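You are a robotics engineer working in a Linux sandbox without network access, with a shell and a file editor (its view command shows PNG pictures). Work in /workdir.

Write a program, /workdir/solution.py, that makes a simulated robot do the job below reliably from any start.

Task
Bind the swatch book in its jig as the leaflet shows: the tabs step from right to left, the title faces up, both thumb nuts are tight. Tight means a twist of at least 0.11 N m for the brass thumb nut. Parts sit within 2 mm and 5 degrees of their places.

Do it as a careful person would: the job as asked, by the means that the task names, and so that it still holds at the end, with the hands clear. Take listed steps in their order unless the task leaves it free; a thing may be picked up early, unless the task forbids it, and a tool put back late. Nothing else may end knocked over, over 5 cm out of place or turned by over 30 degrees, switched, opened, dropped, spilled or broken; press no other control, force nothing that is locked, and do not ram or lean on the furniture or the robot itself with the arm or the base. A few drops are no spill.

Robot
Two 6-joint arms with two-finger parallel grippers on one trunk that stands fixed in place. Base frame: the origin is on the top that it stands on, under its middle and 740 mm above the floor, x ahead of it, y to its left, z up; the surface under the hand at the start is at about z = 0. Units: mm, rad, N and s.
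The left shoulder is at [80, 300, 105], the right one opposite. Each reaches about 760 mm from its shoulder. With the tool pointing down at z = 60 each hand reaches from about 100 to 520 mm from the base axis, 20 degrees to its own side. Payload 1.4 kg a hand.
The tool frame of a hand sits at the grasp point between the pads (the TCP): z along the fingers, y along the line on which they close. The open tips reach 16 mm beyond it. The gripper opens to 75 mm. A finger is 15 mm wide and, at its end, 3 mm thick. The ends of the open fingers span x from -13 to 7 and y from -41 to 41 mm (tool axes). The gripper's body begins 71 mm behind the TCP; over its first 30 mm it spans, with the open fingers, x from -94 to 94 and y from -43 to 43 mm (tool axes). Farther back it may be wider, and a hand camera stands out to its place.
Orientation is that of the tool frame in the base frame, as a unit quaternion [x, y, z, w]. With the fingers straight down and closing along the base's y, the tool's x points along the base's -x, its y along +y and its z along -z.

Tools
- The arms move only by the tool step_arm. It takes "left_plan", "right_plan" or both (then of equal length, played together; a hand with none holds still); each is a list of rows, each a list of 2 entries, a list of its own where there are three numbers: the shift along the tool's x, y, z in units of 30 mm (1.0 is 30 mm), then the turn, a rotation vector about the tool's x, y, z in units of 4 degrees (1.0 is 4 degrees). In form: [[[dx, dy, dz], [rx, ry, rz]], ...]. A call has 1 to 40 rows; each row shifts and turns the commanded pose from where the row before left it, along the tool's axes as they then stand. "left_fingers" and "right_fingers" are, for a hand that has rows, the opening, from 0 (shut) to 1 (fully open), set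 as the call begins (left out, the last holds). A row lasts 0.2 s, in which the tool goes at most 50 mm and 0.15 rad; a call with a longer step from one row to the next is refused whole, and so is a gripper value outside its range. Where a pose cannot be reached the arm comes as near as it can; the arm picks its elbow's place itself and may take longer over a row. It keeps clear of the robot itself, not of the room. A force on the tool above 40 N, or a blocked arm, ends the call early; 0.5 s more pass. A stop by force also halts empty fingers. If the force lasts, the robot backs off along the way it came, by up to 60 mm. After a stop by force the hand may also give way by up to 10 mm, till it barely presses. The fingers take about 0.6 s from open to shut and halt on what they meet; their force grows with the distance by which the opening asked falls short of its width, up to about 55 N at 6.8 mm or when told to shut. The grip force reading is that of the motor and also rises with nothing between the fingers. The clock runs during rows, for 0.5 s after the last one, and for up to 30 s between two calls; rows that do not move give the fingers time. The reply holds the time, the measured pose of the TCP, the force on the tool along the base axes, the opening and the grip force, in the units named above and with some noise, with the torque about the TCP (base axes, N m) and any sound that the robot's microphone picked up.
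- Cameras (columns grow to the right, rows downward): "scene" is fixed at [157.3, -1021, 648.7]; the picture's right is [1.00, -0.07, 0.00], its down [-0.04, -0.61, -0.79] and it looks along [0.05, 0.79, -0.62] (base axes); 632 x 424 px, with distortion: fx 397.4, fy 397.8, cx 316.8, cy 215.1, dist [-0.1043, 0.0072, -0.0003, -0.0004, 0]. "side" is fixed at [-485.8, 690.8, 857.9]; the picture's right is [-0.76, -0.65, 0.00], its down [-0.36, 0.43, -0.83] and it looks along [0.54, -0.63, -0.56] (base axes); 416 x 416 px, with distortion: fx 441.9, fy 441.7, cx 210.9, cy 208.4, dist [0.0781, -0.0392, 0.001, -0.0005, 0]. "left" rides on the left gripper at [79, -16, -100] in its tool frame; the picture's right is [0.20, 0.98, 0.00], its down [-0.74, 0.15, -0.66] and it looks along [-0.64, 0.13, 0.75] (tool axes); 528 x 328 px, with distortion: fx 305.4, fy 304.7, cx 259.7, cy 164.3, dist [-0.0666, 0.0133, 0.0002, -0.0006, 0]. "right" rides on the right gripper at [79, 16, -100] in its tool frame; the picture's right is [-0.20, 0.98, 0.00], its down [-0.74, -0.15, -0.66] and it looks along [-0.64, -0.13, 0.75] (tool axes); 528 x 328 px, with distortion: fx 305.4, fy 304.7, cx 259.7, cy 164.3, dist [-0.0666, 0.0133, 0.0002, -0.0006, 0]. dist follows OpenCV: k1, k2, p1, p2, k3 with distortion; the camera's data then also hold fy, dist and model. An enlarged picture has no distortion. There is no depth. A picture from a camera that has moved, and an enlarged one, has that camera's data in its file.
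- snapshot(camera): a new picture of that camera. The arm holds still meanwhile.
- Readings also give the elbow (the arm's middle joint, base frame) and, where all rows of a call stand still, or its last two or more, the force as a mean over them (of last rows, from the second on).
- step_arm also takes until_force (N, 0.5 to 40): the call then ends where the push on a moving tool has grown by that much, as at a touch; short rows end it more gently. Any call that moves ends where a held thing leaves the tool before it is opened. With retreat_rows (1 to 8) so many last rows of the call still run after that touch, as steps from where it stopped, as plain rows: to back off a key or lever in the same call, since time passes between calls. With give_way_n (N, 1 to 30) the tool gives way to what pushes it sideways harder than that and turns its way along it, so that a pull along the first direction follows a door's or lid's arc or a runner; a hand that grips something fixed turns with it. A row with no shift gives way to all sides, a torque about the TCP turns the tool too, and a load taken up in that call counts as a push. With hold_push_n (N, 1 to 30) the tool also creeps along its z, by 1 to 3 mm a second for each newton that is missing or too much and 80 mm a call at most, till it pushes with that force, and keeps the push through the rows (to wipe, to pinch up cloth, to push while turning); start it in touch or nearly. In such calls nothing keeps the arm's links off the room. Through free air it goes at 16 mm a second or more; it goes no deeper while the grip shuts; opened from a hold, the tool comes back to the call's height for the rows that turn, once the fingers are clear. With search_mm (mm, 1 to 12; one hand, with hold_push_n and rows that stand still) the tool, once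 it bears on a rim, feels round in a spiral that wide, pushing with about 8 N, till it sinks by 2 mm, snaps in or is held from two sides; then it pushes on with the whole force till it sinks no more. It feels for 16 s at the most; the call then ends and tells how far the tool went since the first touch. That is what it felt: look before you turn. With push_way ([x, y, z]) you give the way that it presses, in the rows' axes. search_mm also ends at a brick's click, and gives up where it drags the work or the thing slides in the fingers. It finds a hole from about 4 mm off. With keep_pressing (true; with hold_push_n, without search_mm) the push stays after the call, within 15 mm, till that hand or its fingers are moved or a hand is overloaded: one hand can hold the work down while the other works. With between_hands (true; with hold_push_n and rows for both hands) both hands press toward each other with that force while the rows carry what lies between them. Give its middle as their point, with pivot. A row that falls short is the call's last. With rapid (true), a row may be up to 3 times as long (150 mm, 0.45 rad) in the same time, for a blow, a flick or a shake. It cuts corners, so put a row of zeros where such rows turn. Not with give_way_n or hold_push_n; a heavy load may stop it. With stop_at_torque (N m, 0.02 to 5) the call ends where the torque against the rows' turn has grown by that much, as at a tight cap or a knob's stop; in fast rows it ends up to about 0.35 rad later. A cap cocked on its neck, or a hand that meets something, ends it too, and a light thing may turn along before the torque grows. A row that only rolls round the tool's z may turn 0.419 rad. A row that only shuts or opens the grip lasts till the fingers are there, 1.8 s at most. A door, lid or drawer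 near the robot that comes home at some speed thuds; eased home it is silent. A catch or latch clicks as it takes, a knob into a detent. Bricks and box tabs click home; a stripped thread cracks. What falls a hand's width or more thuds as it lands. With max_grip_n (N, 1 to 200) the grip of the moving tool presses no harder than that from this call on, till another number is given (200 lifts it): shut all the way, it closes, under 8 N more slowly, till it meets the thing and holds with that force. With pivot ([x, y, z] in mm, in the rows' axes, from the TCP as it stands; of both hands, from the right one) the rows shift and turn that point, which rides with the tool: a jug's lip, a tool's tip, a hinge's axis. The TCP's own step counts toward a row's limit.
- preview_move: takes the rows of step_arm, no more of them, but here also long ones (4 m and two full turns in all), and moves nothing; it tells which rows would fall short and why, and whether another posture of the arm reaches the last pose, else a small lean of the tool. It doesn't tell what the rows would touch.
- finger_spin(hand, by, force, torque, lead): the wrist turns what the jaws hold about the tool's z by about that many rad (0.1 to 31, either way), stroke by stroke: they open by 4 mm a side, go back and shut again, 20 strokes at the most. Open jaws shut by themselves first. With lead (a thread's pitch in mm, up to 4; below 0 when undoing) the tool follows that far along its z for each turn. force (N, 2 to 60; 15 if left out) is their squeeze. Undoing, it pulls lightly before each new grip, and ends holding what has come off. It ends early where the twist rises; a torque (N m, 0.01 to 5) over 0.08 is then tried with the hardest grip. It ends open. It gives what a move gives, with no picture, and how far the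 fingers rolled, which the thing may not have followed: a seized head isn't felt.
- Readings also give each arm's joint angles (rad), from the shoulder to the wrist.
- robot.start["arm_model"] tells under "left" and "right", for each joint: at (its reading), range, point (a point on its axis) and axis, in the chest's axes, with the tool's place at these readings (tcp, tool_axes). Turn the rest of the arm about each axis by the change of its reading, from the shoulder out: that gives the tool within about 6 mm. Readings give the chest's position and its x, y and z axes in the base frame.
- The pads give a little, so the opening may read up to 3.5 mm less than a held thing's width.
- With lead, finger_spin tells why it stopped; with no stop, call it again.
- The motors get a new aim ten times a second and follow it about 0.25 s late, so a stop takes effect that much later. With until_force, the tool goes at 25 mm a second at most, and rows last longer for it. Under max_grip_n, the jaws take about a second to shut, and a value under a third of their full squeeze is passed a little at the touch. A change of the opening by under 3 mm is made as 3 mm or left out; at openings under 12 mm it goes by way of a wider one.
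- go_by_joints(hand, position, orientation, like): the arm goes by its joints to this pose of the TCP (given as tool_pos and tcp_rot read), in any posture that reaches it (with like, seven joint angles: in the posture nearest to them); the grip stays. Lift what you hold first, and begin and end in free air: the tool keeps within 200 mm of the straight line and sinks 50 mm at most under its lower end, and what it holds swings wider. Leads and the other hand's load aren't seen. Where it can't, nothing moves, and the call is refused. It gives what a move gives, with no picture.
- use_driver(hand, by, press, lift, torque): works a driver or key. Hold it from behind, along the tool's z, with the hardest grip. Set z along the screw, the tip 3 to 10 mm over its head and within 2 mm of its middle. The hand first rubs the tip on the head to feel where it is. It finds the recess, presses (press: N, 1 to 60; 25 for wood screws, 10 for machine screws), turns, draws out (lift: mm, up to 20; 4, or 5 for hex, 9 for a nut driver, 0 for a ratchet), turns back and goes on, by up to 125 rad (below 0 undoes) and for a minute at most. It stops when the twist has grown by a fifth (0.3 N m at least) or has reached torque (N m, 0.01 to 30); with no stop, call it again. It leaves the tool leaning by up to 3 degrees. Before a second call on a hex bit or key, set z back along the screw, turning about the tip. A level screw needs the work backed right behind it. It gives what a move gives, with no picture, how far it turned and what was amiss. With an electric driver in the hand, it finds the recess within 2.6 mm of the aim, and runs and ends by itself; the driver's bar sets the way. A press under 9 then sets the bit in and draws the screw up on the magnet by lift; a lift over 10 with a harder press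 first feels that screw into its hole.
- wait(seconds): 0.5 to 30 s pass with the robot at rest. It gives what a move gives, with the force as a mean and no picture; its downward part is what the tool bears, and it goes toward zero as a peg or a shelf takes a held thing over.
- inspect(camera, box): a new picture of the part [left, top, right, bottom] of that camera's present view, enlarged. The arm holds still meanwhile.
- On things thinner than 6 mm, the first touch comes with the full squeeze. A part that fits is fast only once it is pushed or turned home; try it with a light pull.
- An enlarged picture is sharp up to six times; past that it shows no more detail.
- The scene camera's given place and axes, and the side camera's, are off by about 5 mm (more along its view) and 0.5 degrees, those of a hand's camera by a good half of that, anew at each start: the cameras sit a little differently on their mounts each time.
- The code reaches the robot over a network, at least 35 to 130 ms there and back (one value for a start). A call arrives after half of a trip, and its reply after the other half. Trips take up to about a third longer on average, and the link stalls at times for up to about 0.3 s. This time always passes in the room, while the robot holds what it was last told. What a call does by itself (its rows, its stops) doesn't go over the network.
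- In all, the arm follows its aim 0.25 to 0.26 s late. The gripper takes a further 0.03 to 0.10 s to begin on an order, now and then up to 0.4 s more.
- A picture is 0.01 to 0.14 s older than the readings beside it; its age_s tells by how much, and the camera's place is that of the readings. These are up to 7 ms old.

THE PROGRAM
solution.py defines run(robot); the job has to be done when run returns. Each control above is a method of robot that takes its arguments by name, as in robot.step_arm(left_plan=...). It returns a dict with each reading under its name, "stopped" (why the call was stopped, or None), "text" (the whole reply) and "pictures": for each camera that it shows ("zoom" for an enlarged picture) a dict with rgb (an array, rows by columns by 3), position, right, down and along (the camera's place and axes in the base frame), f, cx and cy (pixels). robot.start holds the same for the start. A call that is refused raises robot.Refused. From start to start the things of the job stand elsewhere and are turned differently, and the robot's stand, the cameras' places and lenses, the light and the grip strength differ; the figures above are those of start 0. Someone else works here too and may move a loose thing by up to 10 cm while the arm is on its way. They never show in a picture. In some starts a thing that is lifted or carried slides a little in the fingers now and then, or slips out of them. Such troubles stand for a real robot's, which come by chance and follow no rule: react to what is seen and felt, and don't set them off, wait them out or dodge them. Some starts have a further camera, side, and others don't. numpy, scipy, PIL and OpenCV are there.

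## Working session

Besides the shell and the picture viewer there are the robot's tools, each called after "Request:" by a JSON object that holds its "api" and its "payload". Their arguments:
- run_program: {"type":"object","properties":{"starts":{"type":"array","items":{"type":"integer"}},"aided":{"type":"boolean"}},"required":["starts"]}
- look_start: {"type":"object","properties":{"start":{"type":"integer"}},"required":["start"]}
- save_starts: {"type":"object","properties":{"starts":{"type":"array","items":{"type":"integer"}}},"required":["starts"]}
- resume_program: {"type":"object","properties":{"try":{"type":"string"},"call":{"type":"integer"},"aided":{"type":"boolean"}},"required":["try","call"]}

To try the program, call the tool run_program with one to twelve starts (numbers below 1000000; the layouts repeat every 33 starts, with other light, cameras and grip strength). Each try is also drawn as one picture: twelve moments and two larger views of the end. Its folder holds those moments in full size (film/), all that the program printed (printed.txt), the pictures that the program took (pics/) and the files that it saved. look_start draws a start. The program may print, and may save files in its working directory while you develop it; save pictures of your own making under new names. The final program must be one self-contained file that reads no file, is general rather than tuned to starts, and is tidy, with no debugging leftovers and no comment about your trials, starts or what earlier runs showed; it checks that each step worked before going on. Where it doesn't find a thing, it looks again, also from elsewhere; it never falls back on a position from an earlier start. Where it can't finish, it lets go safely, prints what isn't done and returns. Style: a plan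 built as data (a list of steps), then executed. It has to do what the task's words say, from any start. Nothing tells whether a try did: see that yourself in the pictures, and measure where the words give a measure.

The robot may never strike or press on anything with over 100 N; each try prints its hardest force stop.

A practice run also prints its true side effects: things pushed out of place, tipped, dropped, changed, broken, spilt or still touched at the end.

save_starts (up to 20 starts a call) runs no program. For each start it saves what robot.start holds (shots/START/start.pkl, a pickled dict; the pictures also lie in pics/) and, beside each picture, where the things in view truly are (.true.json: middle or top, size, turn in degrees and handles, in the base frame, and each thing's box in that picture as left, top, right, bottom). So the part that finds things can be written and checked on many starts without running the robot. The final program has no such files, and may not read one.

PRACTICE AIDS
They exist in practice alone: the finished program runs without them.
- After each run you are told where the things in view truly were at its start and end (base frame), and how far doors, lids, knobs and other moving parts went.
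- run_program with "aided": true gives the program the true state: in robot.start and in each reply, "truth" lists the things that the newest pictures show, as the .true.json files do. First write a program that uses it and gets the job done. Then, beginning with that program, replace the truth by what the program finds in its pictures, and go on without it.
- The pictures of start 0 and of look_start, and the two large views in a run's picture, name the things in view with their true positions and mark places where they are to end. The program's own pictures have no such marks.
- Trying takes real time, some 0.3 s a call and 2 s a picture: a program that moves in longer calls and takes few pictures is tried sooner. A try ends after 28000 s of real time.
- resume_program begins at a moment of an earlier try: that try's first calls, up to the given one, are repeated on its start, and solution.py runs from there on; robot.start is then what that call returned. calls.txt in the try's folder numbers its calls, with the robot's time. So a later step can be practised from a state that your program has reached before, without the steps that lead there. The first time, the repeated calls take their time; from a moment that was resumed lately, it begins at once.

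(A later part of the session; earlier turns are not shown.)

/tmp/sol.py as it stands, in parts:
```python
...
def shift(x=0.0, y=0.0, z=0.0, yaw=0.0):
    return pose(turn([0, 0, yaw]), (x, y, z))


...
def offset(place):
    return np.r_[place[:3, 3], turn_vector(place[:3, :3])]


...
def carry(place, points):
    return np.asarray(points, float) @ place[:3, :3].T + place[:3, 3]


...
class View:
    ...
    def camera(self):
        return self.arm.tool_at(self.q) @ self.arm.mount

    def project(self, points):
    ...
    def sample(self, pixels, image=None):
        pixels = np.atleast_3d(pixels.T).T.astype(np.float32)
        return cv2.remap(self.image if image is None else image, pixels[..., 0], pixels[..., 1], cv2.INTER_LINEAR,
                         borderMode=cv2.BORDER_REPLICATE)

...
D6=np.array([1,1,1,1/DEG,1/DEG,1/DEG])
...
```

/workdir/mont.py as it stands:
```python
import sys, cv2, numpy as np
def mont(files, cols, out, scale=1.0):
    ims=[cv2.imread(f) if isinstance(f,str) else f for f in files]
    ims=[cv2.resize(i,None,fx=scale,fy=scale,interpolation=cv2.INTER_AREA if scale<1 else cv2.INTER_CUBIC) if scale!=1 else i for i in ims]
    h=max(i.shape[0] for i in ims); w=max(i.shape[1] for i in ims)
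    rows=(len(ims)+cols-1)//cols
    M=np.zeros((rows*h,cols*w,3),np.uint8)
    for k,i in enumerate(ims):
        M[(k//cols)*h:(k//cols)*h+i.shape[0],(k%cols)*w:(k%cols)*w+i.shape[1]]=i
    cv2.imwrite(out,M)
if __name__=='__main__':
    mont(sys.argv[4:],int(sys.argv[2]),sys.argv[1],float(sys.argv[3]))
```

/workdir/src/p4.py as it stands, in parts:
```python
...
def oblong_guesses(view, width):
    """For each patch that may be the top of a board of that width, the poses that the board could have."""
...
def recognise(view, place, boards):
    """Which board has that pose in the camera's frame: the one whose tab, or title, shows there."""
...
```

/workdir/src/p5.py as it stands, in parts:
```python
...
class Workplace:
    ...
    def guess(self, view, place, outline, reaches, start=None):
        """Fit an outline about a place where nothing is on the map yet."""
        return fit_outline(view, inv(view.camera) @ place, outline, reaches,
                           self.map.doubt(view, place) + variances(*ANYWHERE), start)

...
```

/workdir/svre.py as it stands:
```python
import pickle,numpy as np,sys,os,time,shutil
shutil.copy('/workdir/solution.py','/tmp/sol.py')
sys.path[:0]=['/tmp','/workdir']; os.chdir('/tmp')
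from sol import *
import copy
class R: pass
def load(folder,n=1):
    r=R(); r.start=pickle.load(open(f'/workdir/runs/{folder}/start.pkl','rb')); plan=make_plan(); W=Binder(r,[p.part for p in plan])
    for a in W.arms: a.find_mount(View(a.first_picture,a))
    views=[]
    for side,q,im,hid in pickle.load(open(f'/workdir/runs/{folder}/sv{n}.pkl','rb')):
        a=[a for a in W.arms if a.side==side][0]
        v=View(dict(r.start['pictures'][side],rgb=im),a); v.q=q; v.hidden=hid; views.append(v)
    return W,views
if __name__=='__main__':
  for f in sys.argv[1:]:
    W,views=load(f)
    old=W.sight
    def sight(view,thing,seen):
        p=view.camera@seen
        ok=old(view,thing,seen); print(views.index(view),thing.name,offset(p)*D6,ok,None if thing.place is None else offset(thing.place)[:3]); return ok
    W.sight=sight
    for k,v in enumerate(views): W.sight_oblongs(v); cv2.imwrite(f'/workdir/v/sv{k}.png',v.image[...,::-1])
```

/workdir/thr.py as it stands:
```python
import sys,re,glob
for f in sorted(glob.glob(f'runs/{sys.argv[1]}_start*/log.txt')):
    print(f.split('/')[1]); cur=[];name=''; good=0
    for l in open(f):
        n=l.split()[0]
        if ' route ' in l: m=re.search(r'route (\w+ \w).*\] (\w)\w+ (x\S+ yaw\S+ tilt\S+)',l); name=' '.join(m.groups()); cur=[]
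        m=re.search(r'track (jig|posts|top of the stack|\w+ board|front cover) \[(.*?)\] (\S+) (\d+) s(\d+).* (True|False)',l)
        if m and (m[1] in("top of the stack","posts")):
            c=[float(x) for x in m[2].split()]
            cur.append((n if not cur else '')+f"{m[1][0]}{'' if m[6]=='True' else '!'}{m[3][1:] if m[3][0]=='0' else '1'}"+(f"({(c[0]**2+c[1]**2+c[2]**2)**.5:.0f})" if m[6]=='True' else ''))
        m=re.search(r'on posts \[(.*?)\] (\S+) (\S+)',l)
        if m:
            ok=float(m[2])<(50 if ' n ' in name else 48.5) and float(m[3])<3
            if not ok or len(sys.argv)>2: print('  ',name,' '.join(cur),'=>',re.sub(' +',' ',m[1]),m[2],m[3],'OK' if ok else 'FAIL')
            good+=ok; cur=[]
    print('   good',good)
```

Request:
{"api": "run_program", "payload": {"starts": [152,159,143,109,112,113,114,116,117,118,121,122]}}

```text
start 152: the program ran to its end; ended at 1161 s after 620 calls; force stops 0; side effects: none; picture: runs/048_start152/film.png
truly, at the start (base frame, mm): black swatch board middle [527.0, -463.0, 14.0], turned -129.0 degrees; purple swatch board middle [165.0, 20.0, 14.0], turned -139.0 degrees; blue swatch board middle [591.0, -278.0, 14.0], turned 50.0 degrees; teal swatch board middle [308.0, 129.0, 14.0], turned 42.0 degrees; green swatch board middle [463.0, -406.0, 14.0], turned -131.0 degrees; yellow swatch board middle [108.0, 84.0, 14.0], turned -137.0 degrees; orange swatch board middle [655.0, -335.0, 14.0], turned 47.0 degrees; red swatch board middle [229.0, -54.0, 14.0], turned 39.0 degrees; white swatch board middle [601.0, -527.0, 14.0], turned 48.0 degrees; brown front cover middle [248.0, 198.0, 14.0], turned 39.0 degrees; silver washer middle [323.0, 36.0, 14.0], turned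 -49.0 degrees; silver washer middle [683.0, -426.0, 14.0], turned -41.0 degrees; brass thumb nut middle [443.0, -98.0, 6.0], turned -34.0 degrees; brass thumb nut middle [495.0, -199.0, 6.0], turned -99.0 degrees; binding post carton middle [339.0, 453.0, 30.0], turned -48.0 degrees; slatted rest middle [236.0, 74.0, 6.0], turned -49.0 degrees
truly, at the end (base frame, mm): black swatch board middle [344.0, -181.0, 12.0], turned -45.0 degrees; purple swatch board middle [343.0, -181.0, 15.0], turned -45.0 degrees; blue swatch board middle [343.0, -181.0, 18.0], turned -45.0 degrees; teal swatch board middle [343.0, -181.0, 21.0], turned -45.0 degrees; green swatch board middle [342.0, -182.0, 24.0], turned -45.0 degrees; yellow swatch board middle [343.0, -181.0, 27.0], turned -45.0 degrees; orange swatch board middle [342.0, -181.0, 30.0], turned -45.0 degrees; red swatch board middle [342.0, -181.0, 33.0], turned -45.0 degrees; white swatch board middle [343.0, -181.0, 36.0], turned -45.0 degrees; brown front cover middle [347.0, -176.0, 39.0], turned -45.0 degrees; silver washer middle [326.0, -142.0, 42.0], turned -136.0 degrees; silver washer middle [683.0, -426.0, 14.0], turned -41.0 degrees; brass thumb nut middle [443.0, -98.0, 6.0], turned -34.0 degrees; brass thumb nut middle [495.0, -199.0, 6.0], turned -99.0 degrees; binding post carton middle [339.0, 453.0, 30.0], turned -48.0 degrees; spare type carton middle [88.0, 697.0, 25.0], turned -49.0 degrees
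second washer, attempt 1: no arm can bring the second washer to the jig
second washer, attempt 2: no arm can bring the second washer to the jig
second washer, attempt 3: no arm can bring the second washer to the jig
second washer, attempt 4: no arm can bring the second washer to the jig
second washer, attempt 5: no arm can bring the second washer to the jig
second washer, attempt 6: no arm can bring the second washer to the jig
second washer, attempt 7: no arm can bring the second washer to the jig
second washer, attempt 8: no arm can bring the second washer to the jig
second washer, attempt 9: no arm can bring the second washer to the jig
second washer, attempt 10: no arm can bring the second washer to the jig
Not done: second washer, first nut, second nut

start 159: the program ran to its end; ended at 1940 s after 965 calls; force stops 0; side effects: none; picture: runs/048_start159/film.png
truly, at the start (base frame, mm): black swatch board middle [230.0, -270.0, 14.0], turned -174.0 degrees; purple swatch board middle [252.0, 345.0, 14.0], turned 168.0 degrees; blue swatch board middle [404.0, -184.0, 14.0], turned 5.0 degrees; teal swatch board middle [425.0, 295.0, 14.0], turned -11.0 degrees; green swatch board middle [224.0, -184.0, 14.0], turned -176.0 degrees; yellow swatch board middle [269.0, 429.0, 14.0], turned 170.0 degrees; orange swatch board middle [410.0, -269.0, 14.0], turned 2.0 degrees; red swatch board middle [231.0, 249.0, 14.0], turned -14.0 degrees; white swatch board middle [237.0, -368.0, 14.0], turned 3.0 degrees; brown front cover middle [444.0, 385.0, 14.0], turned -14.0 degrees; silver washer middle [359.0, 228.0, 14.0], turned -102.0 degrees; silver washer middle [366.0, -353.0, 14.0], turned -86.0 degrees; brass thumb nut middle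 [504.0, 5.0, 6.0], turned -105.0 degrees; brass thumb nut middle [382.0, 45.0, 6.0], turned 38.0 degrees; slatted rest middle [338.0, 320.0, 6.0], turned -102.0 degrees; slatted rest middle [320.0, -270.0, 6.0], turned -86.0 degrees
truly, at the end (base frame, mm): black swatch board middle [264.0, 30.0, 12.0], turned -90.0 degrees; purple swatch board middle [264.0, 29.0, 15.0], turned -90.0 degrees; blue swatch board middle [264.0, 30.0, 18.0], turned -90.0 degrees; teal swatch board middle [264.0, 30.0, 21.0], turned -90.0 degrees; green swatch board middle [264.0, 30.0, 24.0], turned -90.0 degrees; yellow swatch board middle [264.0, 30.0, 27.0], turned -90.0 degrees; orange swatch board middle [264.0, 30.0, 30.0], turned -90.0 degrees; red swatch board middle [264.0, 29.0, 33.0], turned -90.0 degrees; white swatch board middle [264.0, 29.0, 36.0], turned -91.0 degrees; brown front cover middle [270.0, 30.0, 39.0], turned -90.0 degrees; silver washer middle [280.0, -11.0, 43.0], turned 139.0 degrees; silver washer middle [280.0, 70.0, 43.0], turned 44.0 degrees; brass thumb nut middle [280.0, 70.0, 51.0], turned -44.0 degrees; brass thumb nut middle [280.0, -10.0, 51.0], turned 24.0 degrees; slatted rest middle [320.0, -270.0, 6.0], turned -86.0 degrees; slatted rest middle [338.0, 320.0, 6.0], turned -102.0 degrees
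blue board, attempt 1: the left arm was stopped: stopped in row 5 (left hand): the held thing left the tool; the commanded pose is now the measured one
The book is bound.

start 143: the program ran to its end; ended at 1921 s after 943 calls; force stops 0; side effects: none; picture: runs/048_start143/film.png
truly, at the start (base frame, mm): black swatch board middle [223.0, -461.0, 14.0], turned -159.0 degrees; purple swatch board middle [223.0, 206.0, 14.0], turned 173.0 degrees; blue swatch board middle [368.0, -331.0, 14.0], turned 20.0 degrees; teal swatch board middle [401.0, 173.0, 14.0], turned -6.0 degrees; green swatch board middle [194.0, -380.0, 14.0], turned -161.0 degrees; yellow swatch board middle [233.0, 291.0, 14.0], turned 175.0 degrees; orange swatch board middle [397.0, -412.0, 14.0], turned 17.0 degrees; red swatch board middle [212.0, 108.0, 14.0], turned -9.0 degrees; white swatch board middle [256.0, -553.0, 14.0], turned 18.0 degrees; brown front cover middle [411.0, 264.0, 14.0], turned -9.0 degrees; silver washer middle [342.0, 99.0, 14.0], turned -97.0 degrees; silver washer middle [376.0, -504.0, 14.0], turned -71.0 degrees; brass thumb nut middle [508.0, 57.0, 6.0], turned 154.0 degrees; brass thumb nut middle [368.0, -219.0, 6.0], turned 16.0 degrees; slatted rest middle [312.0, 189.0, 6.0], turned -97.0 degrees; slatted rest middle [310.0, -436.0, 6.0], turned -71.0 degrees
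truly, at the end (base frame, mm): black swatch board middle [264.0, -120.0, 12.0], turned -90.0 degrees; purple swatch board middle [264.0, -121.0, 15.0], turned -90.0 degrees; blue swatch board middle [264.0, -120.0, 18.0], turned -90.0 degrees; teal swatch board middle [264.0, -120.0, 21.0], turned -90.0 degrees; green swatch board middle [264.0, -120.0, 24.0], turned -90.0 degrees; yellow swatch board middle [264.0, -119.0, 27.0], turned -90.0 degrees; orange swatch board middle [264.0, -121.0, 30.0], turned -90.0 degrees; red swatch board middle [264.0, -119.0, 33.0], turned -90.0 degrees; white swatch board middle [264.0, -120.0, 36.0], turned -90.0 degrees; brown front cover middle [271.0, -121.0, 39.0], turned -90.0 degrees; silver washer middle [280.0, -161.0, 43.0], turned -134.0 degrees; silver washer middle [280.0, -80.0, 43.0], turned 30.0 degrees; brass thumb nut middle [280.0, -160.0, 51.0], turned 50.0 degrees; brass thumb nut middle [280.0, -80.0, 51.0], turned 39.0 degrees; slatted rest middle [310.0, -436.0, 6.0], turned -71.0 degrees; slatted rest middle [312.0, 189.0, 6.0], turned -97.0 degrees
front cover, attempt 1: the front cover is not where it was
The book is bound.

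start 109: the program ran to its end; ended at 1675 s after 861 calls; force stops 0; side effects: none; picture: runs/048_start109/film.png
truly, at the start (base frame, mm): black swatch board middle [156.0, -586.0, 14.0], turned -154.0 degrees; purple swatch board middle [195.0, 109.0, 14.0], turned 156.0 degrees; blue swatch board middle [290.0, -445.0, 14.0], turned 25.0 degrees; teal swatch board middle [354.0, 25.0, 14.0], turned -23.0 degrees; green swatch board middle [121.0, -508.0, 14.0], turned -156.0 degrees; yellow swatch board middle [229.0, 188.0, 14.0], turned 158.0 degrees; orange swatch board middle [325.0, -523.0, 14.0], turned 22.0 degrees; red swatch board middle [154.0, 20.0, 14.0], turned -26.0 degrees; white swatch board middle [196.0, -675.0, 14.0], turned 23.0 degrees; brown front cover middle [392.0, 109.0, 14.0], turned -26.0 degrees; silver washer middle [276.0, -28.0, 14.0], turned -114.0 degrees; silver washer middle [313.0, -617.0, 14.0], turned -66.0 degrees; brass thumb nut middle [352.0, -208.0, 6.0], turned 146.0 degrees; brass thumb nut middle [399.0, -219.0, 6.0], turned 4.0 degrees; back cover middle [264.0, -220.0, 30.0], turned -90.0 degrees; leaflet middle [656.0, -255.0, 133.0], turned -92.0 degrees
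truly, at the end (base frame, mm): black swatch board middle [265.0, -220.0, 12.0], turned -90.0 degrees; purple swatch board middle [264.0, -221.0, 15.0], turned -90.0 degrees; blue swatch board middle [264.0, -221.0, 18.0], turned -90.0 degrees; teal swatch board middle [264.0, -221.0, 21.0], turned -90.0 degrees; green swatch board middle [265.0, -220.0, 24.0], turned -89.0 degrees; yellow swatch board middle [265.0, -220.0, 27.0], turned -89.0 degrees; orange swatch board middle [265.0, -220.0, 30.0], turned -89.0 degrees; red swatch board middle [265.0, -220.0, 33.0], turned -90.0 degrees; white swatch board middle [265.0, -220.0, 36.0], turned -89.0 degrees; brown front cover middle [271.0, -220.0, 39.0], turned -90.0 degrees; silver washer middle [281.0, -260.0, 43.0], turned -152.0 degrees; silver washer middle [280.0, -180.0, 43.0], turned 13.0 degrees; brass thumb nut middle [280.0, -261.0, 51.0], turned 125.0 degrees; brass thumb nut middle [280.0, -181.0, 51.0], turned 16.0 degrees; slatted rest middle [241.0, -555.0, 6.0], turned -66.0 degrees; green furniture middle [220.0, 675.0, 6.0], turned -2.0 degrees
The book is bound.

start 112: the program ran to its end; ended at 1851 s after 923 calls; force stops 0; side effects: none; picture: runs/048_start112/film.png
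truly, at the start (base frame, mm): black swatch board middle [225.0, -327.0, 14.0], turned -172.0 degrees; purple swatch board middle [244.0, 306.0, 14.0], turned 175.0 degrees; blue swatch board middle [397.0, -236.0, 14.0], turned 7.0 degrees; teal swatch board middle [423.0, 279.0, 14.0], turned -4.0 degrees; green swatch board middle [217.0, -242.0, 14.0], turned -174.0 degrees; yellow swatch board middle [251.0, 392.0, 14.0], turned 177.0 degrees; orange swatch board middle [405.0, -322.0, 14.0], turned 4.0 degrees; red swatch board middle [236.0, 208.0, 14.0], turned -7.0 degrees; white swatch board middle [234.0, -425.0, 14.0], turned 5.0 degrees; brown front cover middle [430.0, 371.0, 14.0], turned -7.0 degrees; silver washer middle [366.0, 203.0, 14.0], turned -95.0 degrees; silver washer middle [363.0, -406.0, 14.0], turned -84.0 degrees; brass thumb nut middle [379.0, -55.0, 6.0], turned -149.0 degrees; brass thumb nut middle [333.0, -52.0, 6.0], turned 82.0 degrees; slatted rest middle [334.0, 292.0, 6.0], turned -95.0 degrees; slatted rest middle [315.0, -324.0, 6.0], turned -84.0 degrees
truly, at the end (base frame, mm): black swatch board middle [263.0, -20.0, 12.0], turned -90.0 degrees; purple swatch board middle [263.0, -20.0, 15.0], turned -90.0 degrees; blue swatch board middle [264.0, -21.0, 18.0], turned -90.0 degrees; teal swatch board middle [264.0, -20.0, 21.0], turned -90.0 degrees; green swatch board middle [264.0, -20.0, 24.0], turned -91.0 degrees; yellow swatch board middle [264.0, -20.0, 27.0], turned -91.0 degrees; orange swatch board middle [264.0, -20.0, 30.0], turned -91.0 degrees; red swatch board middle [265.0, -20.0, 33.0], turned -90.0 degrees; white swatch board middle [264.0, -20.0, 36.0], turned -91.0 degrees; brown front cover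 middle [270.0, -20.0, 39.0], turned -91.0 degrees; silver washer middle [280.0, -60.0, 43.0], turned -73.0 degrees; silver washer middle [280.0, 19.0, 43.0], turned 41.0 degrees; brass thumb nut middle [280.0, -60.0, 51.0], turned -149.0 degrees; brass thumb nut middle [280.0, 20.0, 51.0], turned 88.0 degrees; slatted rest middle [315.0, -324.0, 6.0], turned -84.0 degrees; slatted rest middle [334.0, 292.0, 6.0], turned -95.0 degrees
The book is bound.

start 113: the program ran to its end; ended at 1674 s after 843 calls; force stops 0; side effects: none; picture: runs/048_start113/film.png
truly, at the start (base frame, mm): black swatch board middle [173.0, -502.0, 14.0], turned 174.0 degrees; purple swatch board middle [197.0, 75.0, 14.0], turned 164.0 degrees; blue swatch board middle [362.0, -454.0, 14.0], turned -7.0 degrees; teal swatch board middle [367.0, 12.0, 14.0], turned -15.0 degrees; green swatch board middle [185.0, -417.0, 14.0], turned 172.0 degrees; yellow swatch board middle [222.0, 158.0, 14.0], turned 166.0 degrees; orange swatch board middle [349.0, -539.0, 14.0], turned -10.0 degrees; red swatch board middle [169.0, -19.0, 14.0], turned -18.0 degrees; white swatch board middle [159.0, -599.0, 14.0], turned -9.0 degrees; brown front cover middle [393.0, 101.0, 14.0], turned -18.0 degrees; silver washer middle [296.0, -50.0, 14.0], turned -106.0 degrees; silver washer middle [289.0, -611.0, 14.0], turned -98.0 degrees; brass thumb nut middle [398.0, -163.0, 6.0], turned -47.0 degrees; brass thumb nut middle [441.0, -269.0, 6.0], turned -113.0 degrees; back cover middle [264.0, -220.0, 30.0], turned -90.0 degrees; leaflet middle [663.0, -241.0, 133.0], turned -91.0 degrees
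truly, at the end (base frame, mm): black swatch board middle [265.0, -220.0, 12.0], turned -90.0 degrees; purple swatch board middle [264.0, -220.0, 15.0], turned -90.0 degrees; blue swatch board middle [264.0, -220.0, 18.0], turned -90.0 degrees; teal swatch board middle [264.0, -220.0, 21.0], turned -90.0 degrees; green swatch board middle [265.0, -220.0, 24.0], turned -90.0 degrees; yellow swatch board middle [265.0, -220.0, 27.0], turned -90.0 degrees; orange swatch board middle [265.0, -220.0, 30.0], turned -90.0 degrees; red swatch board middle [265.0, -221.0, 33.0], turned -90.0 degrees; white swatch board middle [265.0, -220.0, 36.0], turned -90.0 degrees; brown front cover middle [271.0, -220.0, 39.0], turned -89.0 degrees; silver washer middle [281.0, -260.0, 43.0], turned -156.0 degrees; silver washer middle [281.0, -180.0, 43.0], turned 11.0 degrees; brass thumb nut middle [280.0, -180.0, 51.0], turned -48.0 degrees; brass thumb nut middle [280.0, -260.0, 51.0], turned -117.0 degrees; slatted rest middle [261.0, -520.0, 6.0], turned -98.0 degrees; green furniture middle [220.0, 675.0, 6.0], turned -2.0 degrees
The book is bound.

start 114: the program ran to its end; ended at 1857 s after 950 calls; force stops 0; side effects: none; picture: runs/048_start114/film.png
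truly, at the start (base frame, mm): black swatch board middle [218.0, -491.0, 14.0], turned -169.0 degrees; purple swatch board middle [178.0, 133.0, 14.0], turned 171.0 degrees; blue swatch board middle [385.0, -391.0, 14.0], turned 10.0 degrees; teal swatch board middle [354.0, 93.0, 14.0], turned -8.0 degrees; green swatch board middle [205.0, -406.0, 14.0], turned -171.0 degrees; yellow swatch board middle [191.0, 218.0, 14.0], turned 173.0 degrees; orange swatch board middle [397.0, -476.0, 14.0], turned 7.0 degrees; red swatch board middle [163.0, 36.0, 14.0], turned -11.0 degrees; white swatch board middle [232.0, -588.0, 14.0], turned 8.0 degrees; brown front cover middle [368.0, 184.0, 14.0], turned -11.0 degrees; silver washer middle [292.0, 22.0, 14.0], turned -99.0 degrees; silver washer middle [360.0, -563.0, 14.0], turned -81.0 degrees; brass thumb nut middle [443.0, -142.0, 6.0], turned 36.0 degrees; brass thumb nut middle [417.0, -293.0, 6.0], turned -166.0 degrees; back cover middle [264.0, -220.0, 30.0], turned -90.0 degrees; slatted rest middle [308.0, -484.0, 6.0], turned -81.0 degrees
truly, at the end (base frame, mm): black swatch board middle [265.0, -220.0, 12.0], turned -89.0 degrees; purple swatch board middle [265.0, -220.0, 15.0], turned -89.0 degrees; blue swatch board middle [265.0, -220.0, 18.0], turned -90.0 degrees; teal swatch board middle [264.0, -220.0, 21.0], turned -90.0 degrees; green swatch board middle [265.0, -220.0, 24.0], turned -90.0 degrees; yellow swatch board middle [265.0, -220.0, 27.0], turned -90.0 degrees; orange swatch board middle [264.0, -220.0, 30.0], turned -90.0 degrees; red swatch board middle [265.0, -220.0, 33.0], turned -90.0 degrees; white swatch board middle [265.0, -220.0, 36.0], turned -90.0 degrees; brown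 front cover middle [271.0, -220.0, 39.0], turned -90.0 degrees; silver washer middle [280.0, -260.0, 43.0], turned -160.0 degrees; silver washer middle [280.0, -180.0, 43.0], turned 26.0 degrees; brass thumb nut middle [280.0, -260.0, 51.0], turned 2.0 degrees; brass thumb nut middle [280.0, -180.0, 51.0], turned -149.0 degrees; slatted rest middle [308.0, -484.0, 6.0], turned -81.0 degrees; green furniture middle [220.0, 675.0, 6.0], turned -2.0 degrees
yellow board, attempt 1: the yellow board is not clear to see
yellow board, attempt 2: the yellow board is not where it was
The book is bound.

start 116: the program ran to its end; ended at 1855 s after 900 calls; force stops 0; side effects: none; picture: runs/048_start116/film.png
truly, at the start (base frame, mm): black swatch board middle [185.0, -529.0, 14.0], turned 179.0 degrees; purple swatch board middle [221.0, 145.0, 14.0], turned 165.0 degrees; blue swatch board middle [368.0, -463.0, 14.0], turned -2.0 degrees; teal swatch board middle [392.0, 87.0, 14.0], turned -14.0 degrees; green swatch board middle [189.0, -443.0, 14.0], turned 177.0 degrees; yellow swatch board middle [243.0, 228.0, 14.0], turned 167.0 degrees; orange swatch board middle [364.0, -549.0, 14.0], turned -5.0 degrees; red swatch board middle [196.0, 50.0, 14.0], turned -17.0 degrees; white swatch board middle [180.0, -627.0, 14.0], turned -4.0 degrees; brown front cover middle [415.0, 176.0, 14.0], turned -17.0 degrees; silver washer middle [323.0, 23.0, 14.0], turned -105.0 degrees; silver washer middle [311.0, -627.0, 14.0], turned -93.0 degrees; brass thumb nut middle [374.0, -161.0, 6.0], turned 33.0 degrees; brass thumb nut middle [490.0, -274.0, 6.0], turned 90.0 degrees; back cover middle [264.0, -220.0, 30.0], turned -90.0 degrees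; slatted rest middle [306.0, 116.0, 6.0], turned -105.0 degrees
truly, at the end (base frame, mm): black swatch board middle [265.0, -220.0, 12.0], turned -90.0 degrees; purple swatch board middle [265.0, -220.0, 15.0], turned -90.0 degrees; blue swatch board middle [264.0, -220.0, 18.0], turned -90.0 degrees; yellow swatch board middle [265.0, -220.0, 27.0], turned -90.0 degrees; orange swatch board middle [264.0, -220.0, 30.0], turned -90.0 degrees; red swatch board middle [264.0, -220.0, 33.0], turned -90.0 degrees; white swatch board middle [265.0, -220.0, 36.0], turned -90.0 degrees; brown front cover middle [271.0, -220.0, 39.0], turned -90.0 degrees; silver washer middle [280.0, -260.0, 43.0], turned -153.0 degrees; brass thumb nut middle [280.0, -260.0, 51.0], turned 84.0 degrees; slatted rest middle [275.0, -539.0, 6.0], turned -93.0 degrees; green furniture middle [220.0, 675.0, 6.0], turned -2.0 degrees; back cover middle [264.0, -220.0, 29.0], turned -90.0 degrees; slatted rest middle [306.0, 116.0, 6.0], turned -105.0 degrees; brass rule middle [350.0, 825.0, 12.0], turned -88.0 degrees; beech reglet middle [405.0, 820.0, 6.0], turned -92.0 degrees
The book is bound.

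start 117: the program ran to its end; ended at 1796 s after 895 calls; force stops 0; side effects: none; picture: runs/048_start117/film.png
truly, at the start (base frame, mm): black swatch board middle [212.0, -502.0, 14.0], turned -176.0 degrees; purple swatch board middle [201.0, 86.0, 14.0], turned 158.0 degrees; blue swatch board middle [390.0, -422.0, 14.0], turned 3.0 degrees; teal swatch board middle [363.0, 6.0, 14.0], turned -21.0 degrees; green swatch board middle [210.0, -416.0, 14.0], turned -178.0 degrees; yellow swatch board middle [234.0, 165.0, 14.0], turned 160.0 degrees; orange swatch board middle [393.0, -508.0, 14.0], turned 0.0 degrees; red swatch board middle [163.0, -5.0, 14.0], turned -24.0 degrees; white swatch board middle [216.0, -600.0, 14.0], turned 1.0 degrees; brown front cover middle [398.0, 91.0, 14.0], turned -24.0 degrees; silver washer middle [286.0, -49.0, 14.0], turned -112.0 degrees; brass thumb nut middle [455.0, -175.0, 6.0], turned 180.0 degrees; brass thumb nut middle [391.0, -262.0, 6.0], turned 141.0 degrees; back cover middle [264.0, -220.0, 30.0], turned -90.0 degrees; slatted rest middle [303.0, -505.0, 6.0], turned -88.0 degrees; slatted rest middle [282.0, 46.0, 6.0], turned -112.0 degrees
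truly, at the end (base frame, mm): black swatch board middle [265.0, -220.0, 12.0], turned -90.0 degrees; purple swatch board middle [264.0, -220.0, 15.0], turned -91.0 degrees; blue swatch board middle [265.0, -220.0, 18.0], turned -90.0 degrees; teal swatch board middle [265.0, -219.0, 21.0], turned -90.0 degrees; green swatch board middle [264.0, -220.0, 24.0], turned -90.0 degrees; yellow swatch board middle [264.0, -220.0, 27.0], turned -91.0 degrees; orange swatch board middle [264.0, -220.0, 30.0], turned -91.0 degrees; red swatch board middle [265.0, -219.0, 33.0], turned -90.0 degrees; white swatch board middle [265.0, -220.0, 36.0], turned -90.0 degrees; brown front cover middle [271.0, -220.0, 39.0], turned -91.0 degrees; silver washer middle [281.0, -260.0, 43.0], turned -154.0 degrees; brass thumb nut middle [280.0, -260.0, 51.0], turned 158.0 degrees; brass thumb nut middle [280.0, -180.0, 51.0], turned 158.0 degrees; slatted rest middle [303.0, -505.0, 6.0], turned -88.0 degrees; back cover middle [264.0, -220.0, 29.0], turned -90.0 degrees
second nut, attempt 1: the right arm was stopped: stopped in row 9 (right hand): the held thing left the tool; the commanded pose is now the measured one
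The book is bound.

start 118: the program ran to its end; ended at 1779 s after 835 calls; force stops 0; side effects: none; picture: runs/048_start118/film.png
truly, at the start (base frame, mm): black swatch board middle [189.0, -554.0, 14.0], turned -157.0 degrees; purple swatch board middle [257.0, 143.0, 14.0], turned 164.0 degrees; blue swatch board middle [330.0, -419.0, 14.0], turned 22.0 degrees; teal swatch board middle [427.0, 82.0, 14.0], turned -15.0 degrees; green swatch board middle [158.0, -474.0, 14.0], turned -159.0 degrees; yellow swatch board middle [281.0, 226.0, 14.0], turned 166.0 degrees; orange swatch board middle [361.0, -500.0, 14.0], turned 19.0 degrees; red swatch board middle [230.0, 49.0, 14.0], turned -18.0 degrees; white swatch board middle [225.0, -645.0, 14.0], turned 20.0 degrees; brown front cover middle [452.0, 171.0, 14.0], turned -18.0 degrees; silver washer middle [357.0, 19.0, 14.0], turned -106.0 degrees; silver washer middle [344.0, -592.0, 14.0], turned -69.0 degrees; brass thumb nut middle [405.0, -193.0, 6.0], turned 78.0 degrees; brass thumb nut middle [437.0, -276.0, 6.0], turned -157.0 degrees; back cover middle [264.0, -220.0, 30.0], turned -90.0 degrees; slatted rest middle [342.0, 113.0, 6.0], turned -106.0 degrees
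truly, at the end (base frame, mm): black swatch board middle [263.0, -219.0, 12.0], turned -90.0 degrees; purple swatch board middle [263.0, -220.0, 15.0], turned -90.0 degrees; blue swatch board middle [264.0, -221.0, 18.0], turned -90.0 degrees; teal swatch board middle [264.0, -221.0, 21.0], turned -90.0 degrees; green swatch board middle [263.0, -221.0, 24.0], turned -90.0 degrees; yellow swatch board middle [264.0, -220.0, 27.0], turned -90.0 degrees; orange swatch board middle [263.0, -219.0, 30.0], turned -90.0 degrees; red swatch board middle [264.0, -219.0, 33.0], turned -90.0 degrees; white swatch board middle [225.0, -645.0, 14.0], turned 20.0 degrees; brown front cover middle [452.0, 171.0, 14.0], turned -18.0 degrees; silver washer middle [357.0, 19.0, 14.0], turned -106.0 degrees; silver washer middle [344.0, -592.0, 14.0], turned -69.0 degrees; brass thumb nut middle [405.0, -193.0, 6.0], turned 78.0 degrees; brass thumb nut middle [437.0, -276.0, 6.0], turned -157.0 degrees; slatted rest middle [275.0, -527.0, 6.0], turned -69.0 degrees; green furniture middle [220.0, 675.0, 6.0], turned -2.0 degrees
white board, attempt 1: the white board is not to be seen
white board, attempt 2: the white board is not to be seen
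white board, attempt 3: the white board is not to be seen
white board, attempt 4: the white board is not to be seen
white board, attempt 5: the white board is not to be seen
white board, attempt 6: the white board is not to be seen
white board, attempt 7: the white board is not to be seen
white board, attempt 8: the white board is not to be seen
white board, attempt 9: the white board is not to be seen
white board, attempt 10: the white board is not to be seen
Not done: white board, front cover, first washer, second washer, first nut, second nut

start 121: the program ran to its end; ended at 1813 s after 889 calls; force stops 0; side effects: none; picture: runs/048_start121/film.png
truly, at the start (base frame, mm): black swatch board middle [174.0, -544.0, 14.0], turned -172.0 degrees; purple swatch board middle [200.0, 86.0, 14.0], turned -163.0 degrees; blue swatch board middle [346.0, -452.0, 14.0], turned 7.0 degrees; teal swatch board middle [375.0, 129.0, 14.0], turned 18.0 degrees; green swatch board middle [166.0, -458.0, 14.0], turned -174.0 degrees; yellow swatch board middle [174.0, 168.0, 14.0], turned -161.0 degrees; orange swatch board middle [354.0, -538.0, 14.0], turned 4.0 degrees; red swatch board middle [229.0, -8.0, 14.0], turned 15.0 degrees; white swatch board middle [184.0, -641.0, 14.0], turned 5.0 degrees; brown front cover middle [347.0, 216.0, 14.0], turned 15.0 degrees; silver washer middle [351.0, 37.0, 14.0], turned -73.0 degrees; silver washer middle [312.0, -622.0, 14.0], turned -84.0 degrees; brass thumb nut middle [452.0, -180.0, 6.0], turned 143.0 degrees; brass thumb nut middle [374.0, -262.0, 6.0], turned 120.0 degrees; back cover middle [264.0, -220.0, 30.0], turned -90.0 degrees; leaflet middle [640.0, -235.0, 133.0], turned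 -88.0 degrees
truly, at the end (base frame, mm): black swatch board middle [265.0, -220.0, 12.0], turned -90.0 degrees; purple swatch board middle [264.0, -221.0, 15.0], turned -90.0 degrees; blue swatch board middle [264.0, -221.0, 18.0], turned -90.0 degrees; teal swatch board middle [264.0, -221.0, 21.0], turned -90.0 degrees; green swatch board middle [264.0, -220.0, 24.0], turned -90.0 degrees; yellow swatch board middle [265.0, -220.0, 27.0], turned -89.0 degrees; orange swatch board middle [264.0, -221.0, 30.0], turned -90.0 degrees; red swatch board middle [265.0, -220.0, 33.0], turned -90.0 degrees; white swatch board middle [265.0, -220.0, 36.0], turned -90.0 degrees; brown front cover middle [271.0, -220.0, 39.0], turned -90.0 degrees; silver washer middle [280.0, -261.0, 43.0], turned -157.0 degrees; silver washer middle [281.0, -180.0, 43.0], turned 15.0 degrees; brass thumb nut middle [280.0, -180.0, 51.0], turned 142.0 degrees; brass thumb nut middle [280.0, -260.0, 51.0], turned 104.0 degrees; slatted rest middle [264.0, -541.0, 6.0], turned -84.0 degrees; green furniture middle [220.0, 675.0, 6.0], turned -2.0 degrees
The book is bound.

start 122: the program ran to its end; ended at 1836 s after 877 calls; force stops 0; side effects: none; picture: runs/048_start122/film.png
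truly, at the start (base frame, mm): black swatch board middle [163.0, -488.0, 14.0], turned 175.0 degrees; purple swatch board middle [203.0, 95.0, 14.0], turned -173.0 degrees; blue swatch board middle [350.0, -436.0, 14.0], turned -6.0 degrees; teal swatch board middle [383.0, 105.0, 14.0], turned 8.0 degrees; green swatch board middle [173.0, -403.0, 14.0], turned 173.0 degrees; yellow swatch board middle [193.0, 180.0, 14.0], turned -171.0 degrees; orange swatch board middle [340.0, -521.0, 14.0], turned -9.0 degrees; red swatch board middle [215.0, -2.0, 14.0], turned 5.0 degrees; white swatch board middle [151.0, -586.0, 14.0], turned -8.0 degrees; brown front cover middle [372.0, 196.0, 14.0], turned 5.0 degrees; silver washer middle [343.0, 19.0, 14.0], turned -83.0 degrees; silver washer middle [281.0, -595.0, 14.0], turned -97.0 degrees; brass thumb nut middle [421.0, -256.0, 6.0], turned -115.0 degrees; brass thumb nut middle [449.0, -169.0, 6.0], turned -85.0 degrees; back cover middle [264.0, -220.0, 30.0], turned -90.0 degrees; slatted rest middle [293.0, 100.0, 6.0], turned -83.0 degrees
truly, at the end (base frame, mm): black swatch board middle [264.0, -220.0, 12.0], turned -90.0 degrees; purple swatch board middle [265.0, -220.0, 15.0], turned -90.0 degrees; blue swatch board middle [264.0, -220.0, 18.0], turned -90.0 degrees; teal swatch board middle [264.0, -220.0, 21.0], turned -90.0 degrees; green swatch board middle [265.0, -220.0, 24.0], turned -90.0 degrees; yellow swatch board middle [265.0, -220.0, 27.0], turned -90.0 degrees; orange swatch board middle [265.0, -220.0, 30.0], turned -90.0 degrees; red swatch board middle [265.0, -220.0, 33.0], turned -90.0 degrees; white swatch board middle [265.0, -220.0, 36.0], turned -90.0 degrees; brown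 front cover middle [271.0, -220.0, 39.0], turned -90.0 degrees; silver washer middle [280.0, -260.0, 43.0], turned -155.0 degrees; silver washer middle [281.0, -180.0, 43.0], turned 15.0 degrees; brass thumb nut middle [280.0, -180.0, 51.0], turned -105.0 degrees; brass thumb nut middle [280.0, -260.0, 51.0], turned -114.0 degrees; slatted rest middle [251.0, -505.0, 6.0], turned -97.0 degrees; green furniture middle [220.0, 675.0, 6.0], turned -2.0 degrees
The book is bound.
```

```bash
cd /workdir; cp -r src src_bak8; ls runs/048_start116/ | grep -E "^d" | tail -3; ls runs/048_start116/film | tail -4; python3 mont.py v/m.png 2 0.9 $(ls runs/048_start116/d*top*.jpg | tail -1) $(ls runs/048_start116/d*nut.jpg | tail -1); python3 thr.py 048; grep -h "nut height" runs/048_*/log.txt | awk '{printf "%s ", $NF}'; grep -h TEXT runs/048_*/log.txt | sed -E "s/.*TEXT \w+ (\[[^]]*\]).*/\1/; s/[0-9.]+//g; s/(left|right) hand//" | sort | uniq -c
```

```text
d213_nut.jpg
d214_topofthestack.jpg
d215_secondnut.jpg
08_1057s.png
09_1301s.png
10_1530s.png
11_1855s.png
048_start109
   good 14
048_start112
   good 14
048_start113
   good 14
048_start114
   good 14
048_start116
   good 14
048_start117
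   good 14
048_start118
   green b r x25 yaw0 tilt-0 51t.99(2) t.99(0) t1(0) p1(1) t1(0) p1(0) p1(2) => -0.55 -0.4 -0.78 -0.4  49.68 0.53 FAIL
   good 8
048_start121
   good 14
048_start122
   good 14
048_start143
   good 14
048_start152
   yellow b r x13 yaw0 tilt-0 69t.92(7) t.92(1) t.93(0) p1(0) t.97(0) p1(0) p1(0) => -0.12 0.61 -0.38 0.34 45.41 3.41 FAIL
   yellow b r x13 yaw0 tilt-0  => -0.12 0.11 -0.12 0.11 56.4 0.39 FAIL
   yellow b r x13 yaw0 tilt-0 77t.94(7) t.89(2) t1(1) p1(1) t.95(0) p1(1) p1(0) =>  0.31 -0.17 0.31 -0.17 46.26 3.82 FAIL
   good 10
048_start159
   good 14
43.93 43.9 45.05 44.6 44.49 43.85 44.44 44.57 44.1 43.74 45.16 44.46 44.67 44.33 44.59 43.76 44.99 44.3 44.04 45.39       2 ['stopped in row  (): the held thing left the tool; the commanded pose is now the measured one']
     40 ['stopped in row  (): the torque grew by the amount asked; the commanded pose is now the measured one']
```

View /workdir/v/m.png

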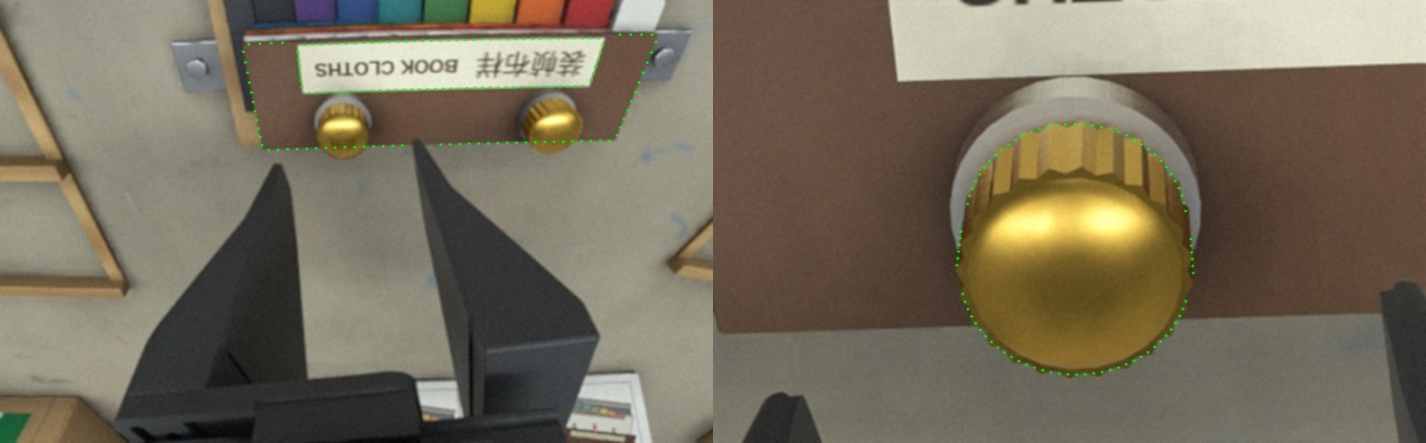

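```bash
cd /workdir; python3 - <<'E'
import pickle,cv2,numpy as np
ims=[]
for k in (1,2,3):
    V=pickle.load(open('/workdir/runs/048_start118/sv%d.pkl'%k,'rb'))
    ims.append(np.hstack([v[2][...,::-1] for v in V[0:3]]))
cv2.imwrite('/workdir/v/m.png',np.vstack(ims))
E
cat > sv2.py <<'E'
from svre import *
f,x,y=sys.argv[1],float(sys.argv[2]),float(sys.argv[3])
for n in map(int,sys.argv[4:]):
  W,views=load(f,n); boards=W.parts[:10]
  for k,v in enumerate(views):
    for places in oblong_guesses(v,44):
        if np.linalg.norm(places[0][:2,3]-(x,y))<50:
            fit=max((W.guess(v,shift(z=12)@p,plain_outline,(8,4,2,1)) for p in places),key=lambda f:f.count)
            r=recognise(v,fit.place,boards)
            def tone(xs,ys): return np.median(np.log(v.sample(v.project(carry(fit.place,[(x,y,3) for x in xs for y in ys])))[0]+25),0)
            body=tone((-65,-55,-25,-10,10,25,55,65),[9])
            print(n,k,offset(v.camera@fit.place)*D6,'%.2f'%fit.share,fit.count,r and r.name,np.array([np.linalg.norm(tone(b.tab+np.array((-3.5,0,3.5)),(-25,-28,-30))-body) for b in boards[:9]]))
E
python3 sv2.py 048_start118 225 -645 1 2 3
```

```text
1 1 [ 230.23 -654.74   19.16   -1.05   -1.3    20.86] 0.90 77 None [1.02 0.82 0.99 1.01 0.66 0.87 0.77 0.73 0.03]
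1 1 [ 230.23 -654.74   19.16   -1.05   -1.31   20.86] 0.90 77 None [1.02 0.82 0.99 1.01 0.66 0.87 0.77 0.73 0.03]
1 2 [ 269.58 -631.31   19.68    4.33   -6.7    22.58] 0.64 68 None [0.74 0.69 0.86 0.98 0.87 0.88 0.68 0.01 0.01]
1 2 [ 233.93 -648.44    9.43   -0.16   -1.81   20.65] 0.92 66 None [0.83 0.7  0.85 0.86 0.91 0.02 0.02 0.03 0.02]
2 1 [ 227.28 -659.35   17.16   -3.33    0.01   20.52] 0.97 69 white board [1.68 1.69 1.69 1.72 0.75 0.91 0.84 0.73 0.07]
2 1 [ 227.28 -659.35   17.15   -3.35   -0.     20.52] 0.97 69 white board [1.68 1.69 1.69 1.72 0.75 0.91 0.84 0.73 0.07]
2 2 [ 232.86 -652.09   14.47   -0.42   -1.5    20.65] 0.94 110 None [0.85 0.7  0.85 0.87 0.65 0.86 0.8  0.71 0.03]
2 2 [ 232.86 -652.09   14.48   -0.43   -1.5    20.65] 0.94 110 None [0.85 0.7  0.85 0.87 0.65 0.86 0.8  0.71 0.03]
3 1 [ 233.21 -669.31   22.01   -1.31   12.49 -158.28] 0.60 62 front cover [0.69 0.68 0.64 0.62 0.61 0.6  0.59 0.87 1.08]
3 1 [ 233.21 -669.25   22.03   -1.63   12.32 -158.4 ] 0.59 61 front cover [0.67 0.66 0.62 0.6  0.59 0.58 0.56 0.94 1.1 ]
3 2 [ 233.46 -649.39   15.35    0.91   -1.5    20.74] 0.89 100 None [0.98 0.74 0.94 0.94 0.63 0.86 0.76 0.72 0.01]
3 2 [ 233.46 -649.39   15.35    0.91   -1.51   20.74] 0.90 101 None [0.98 0.74 0.94 0.94 0.63 0.86 0.76 0.72 0.01]
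```

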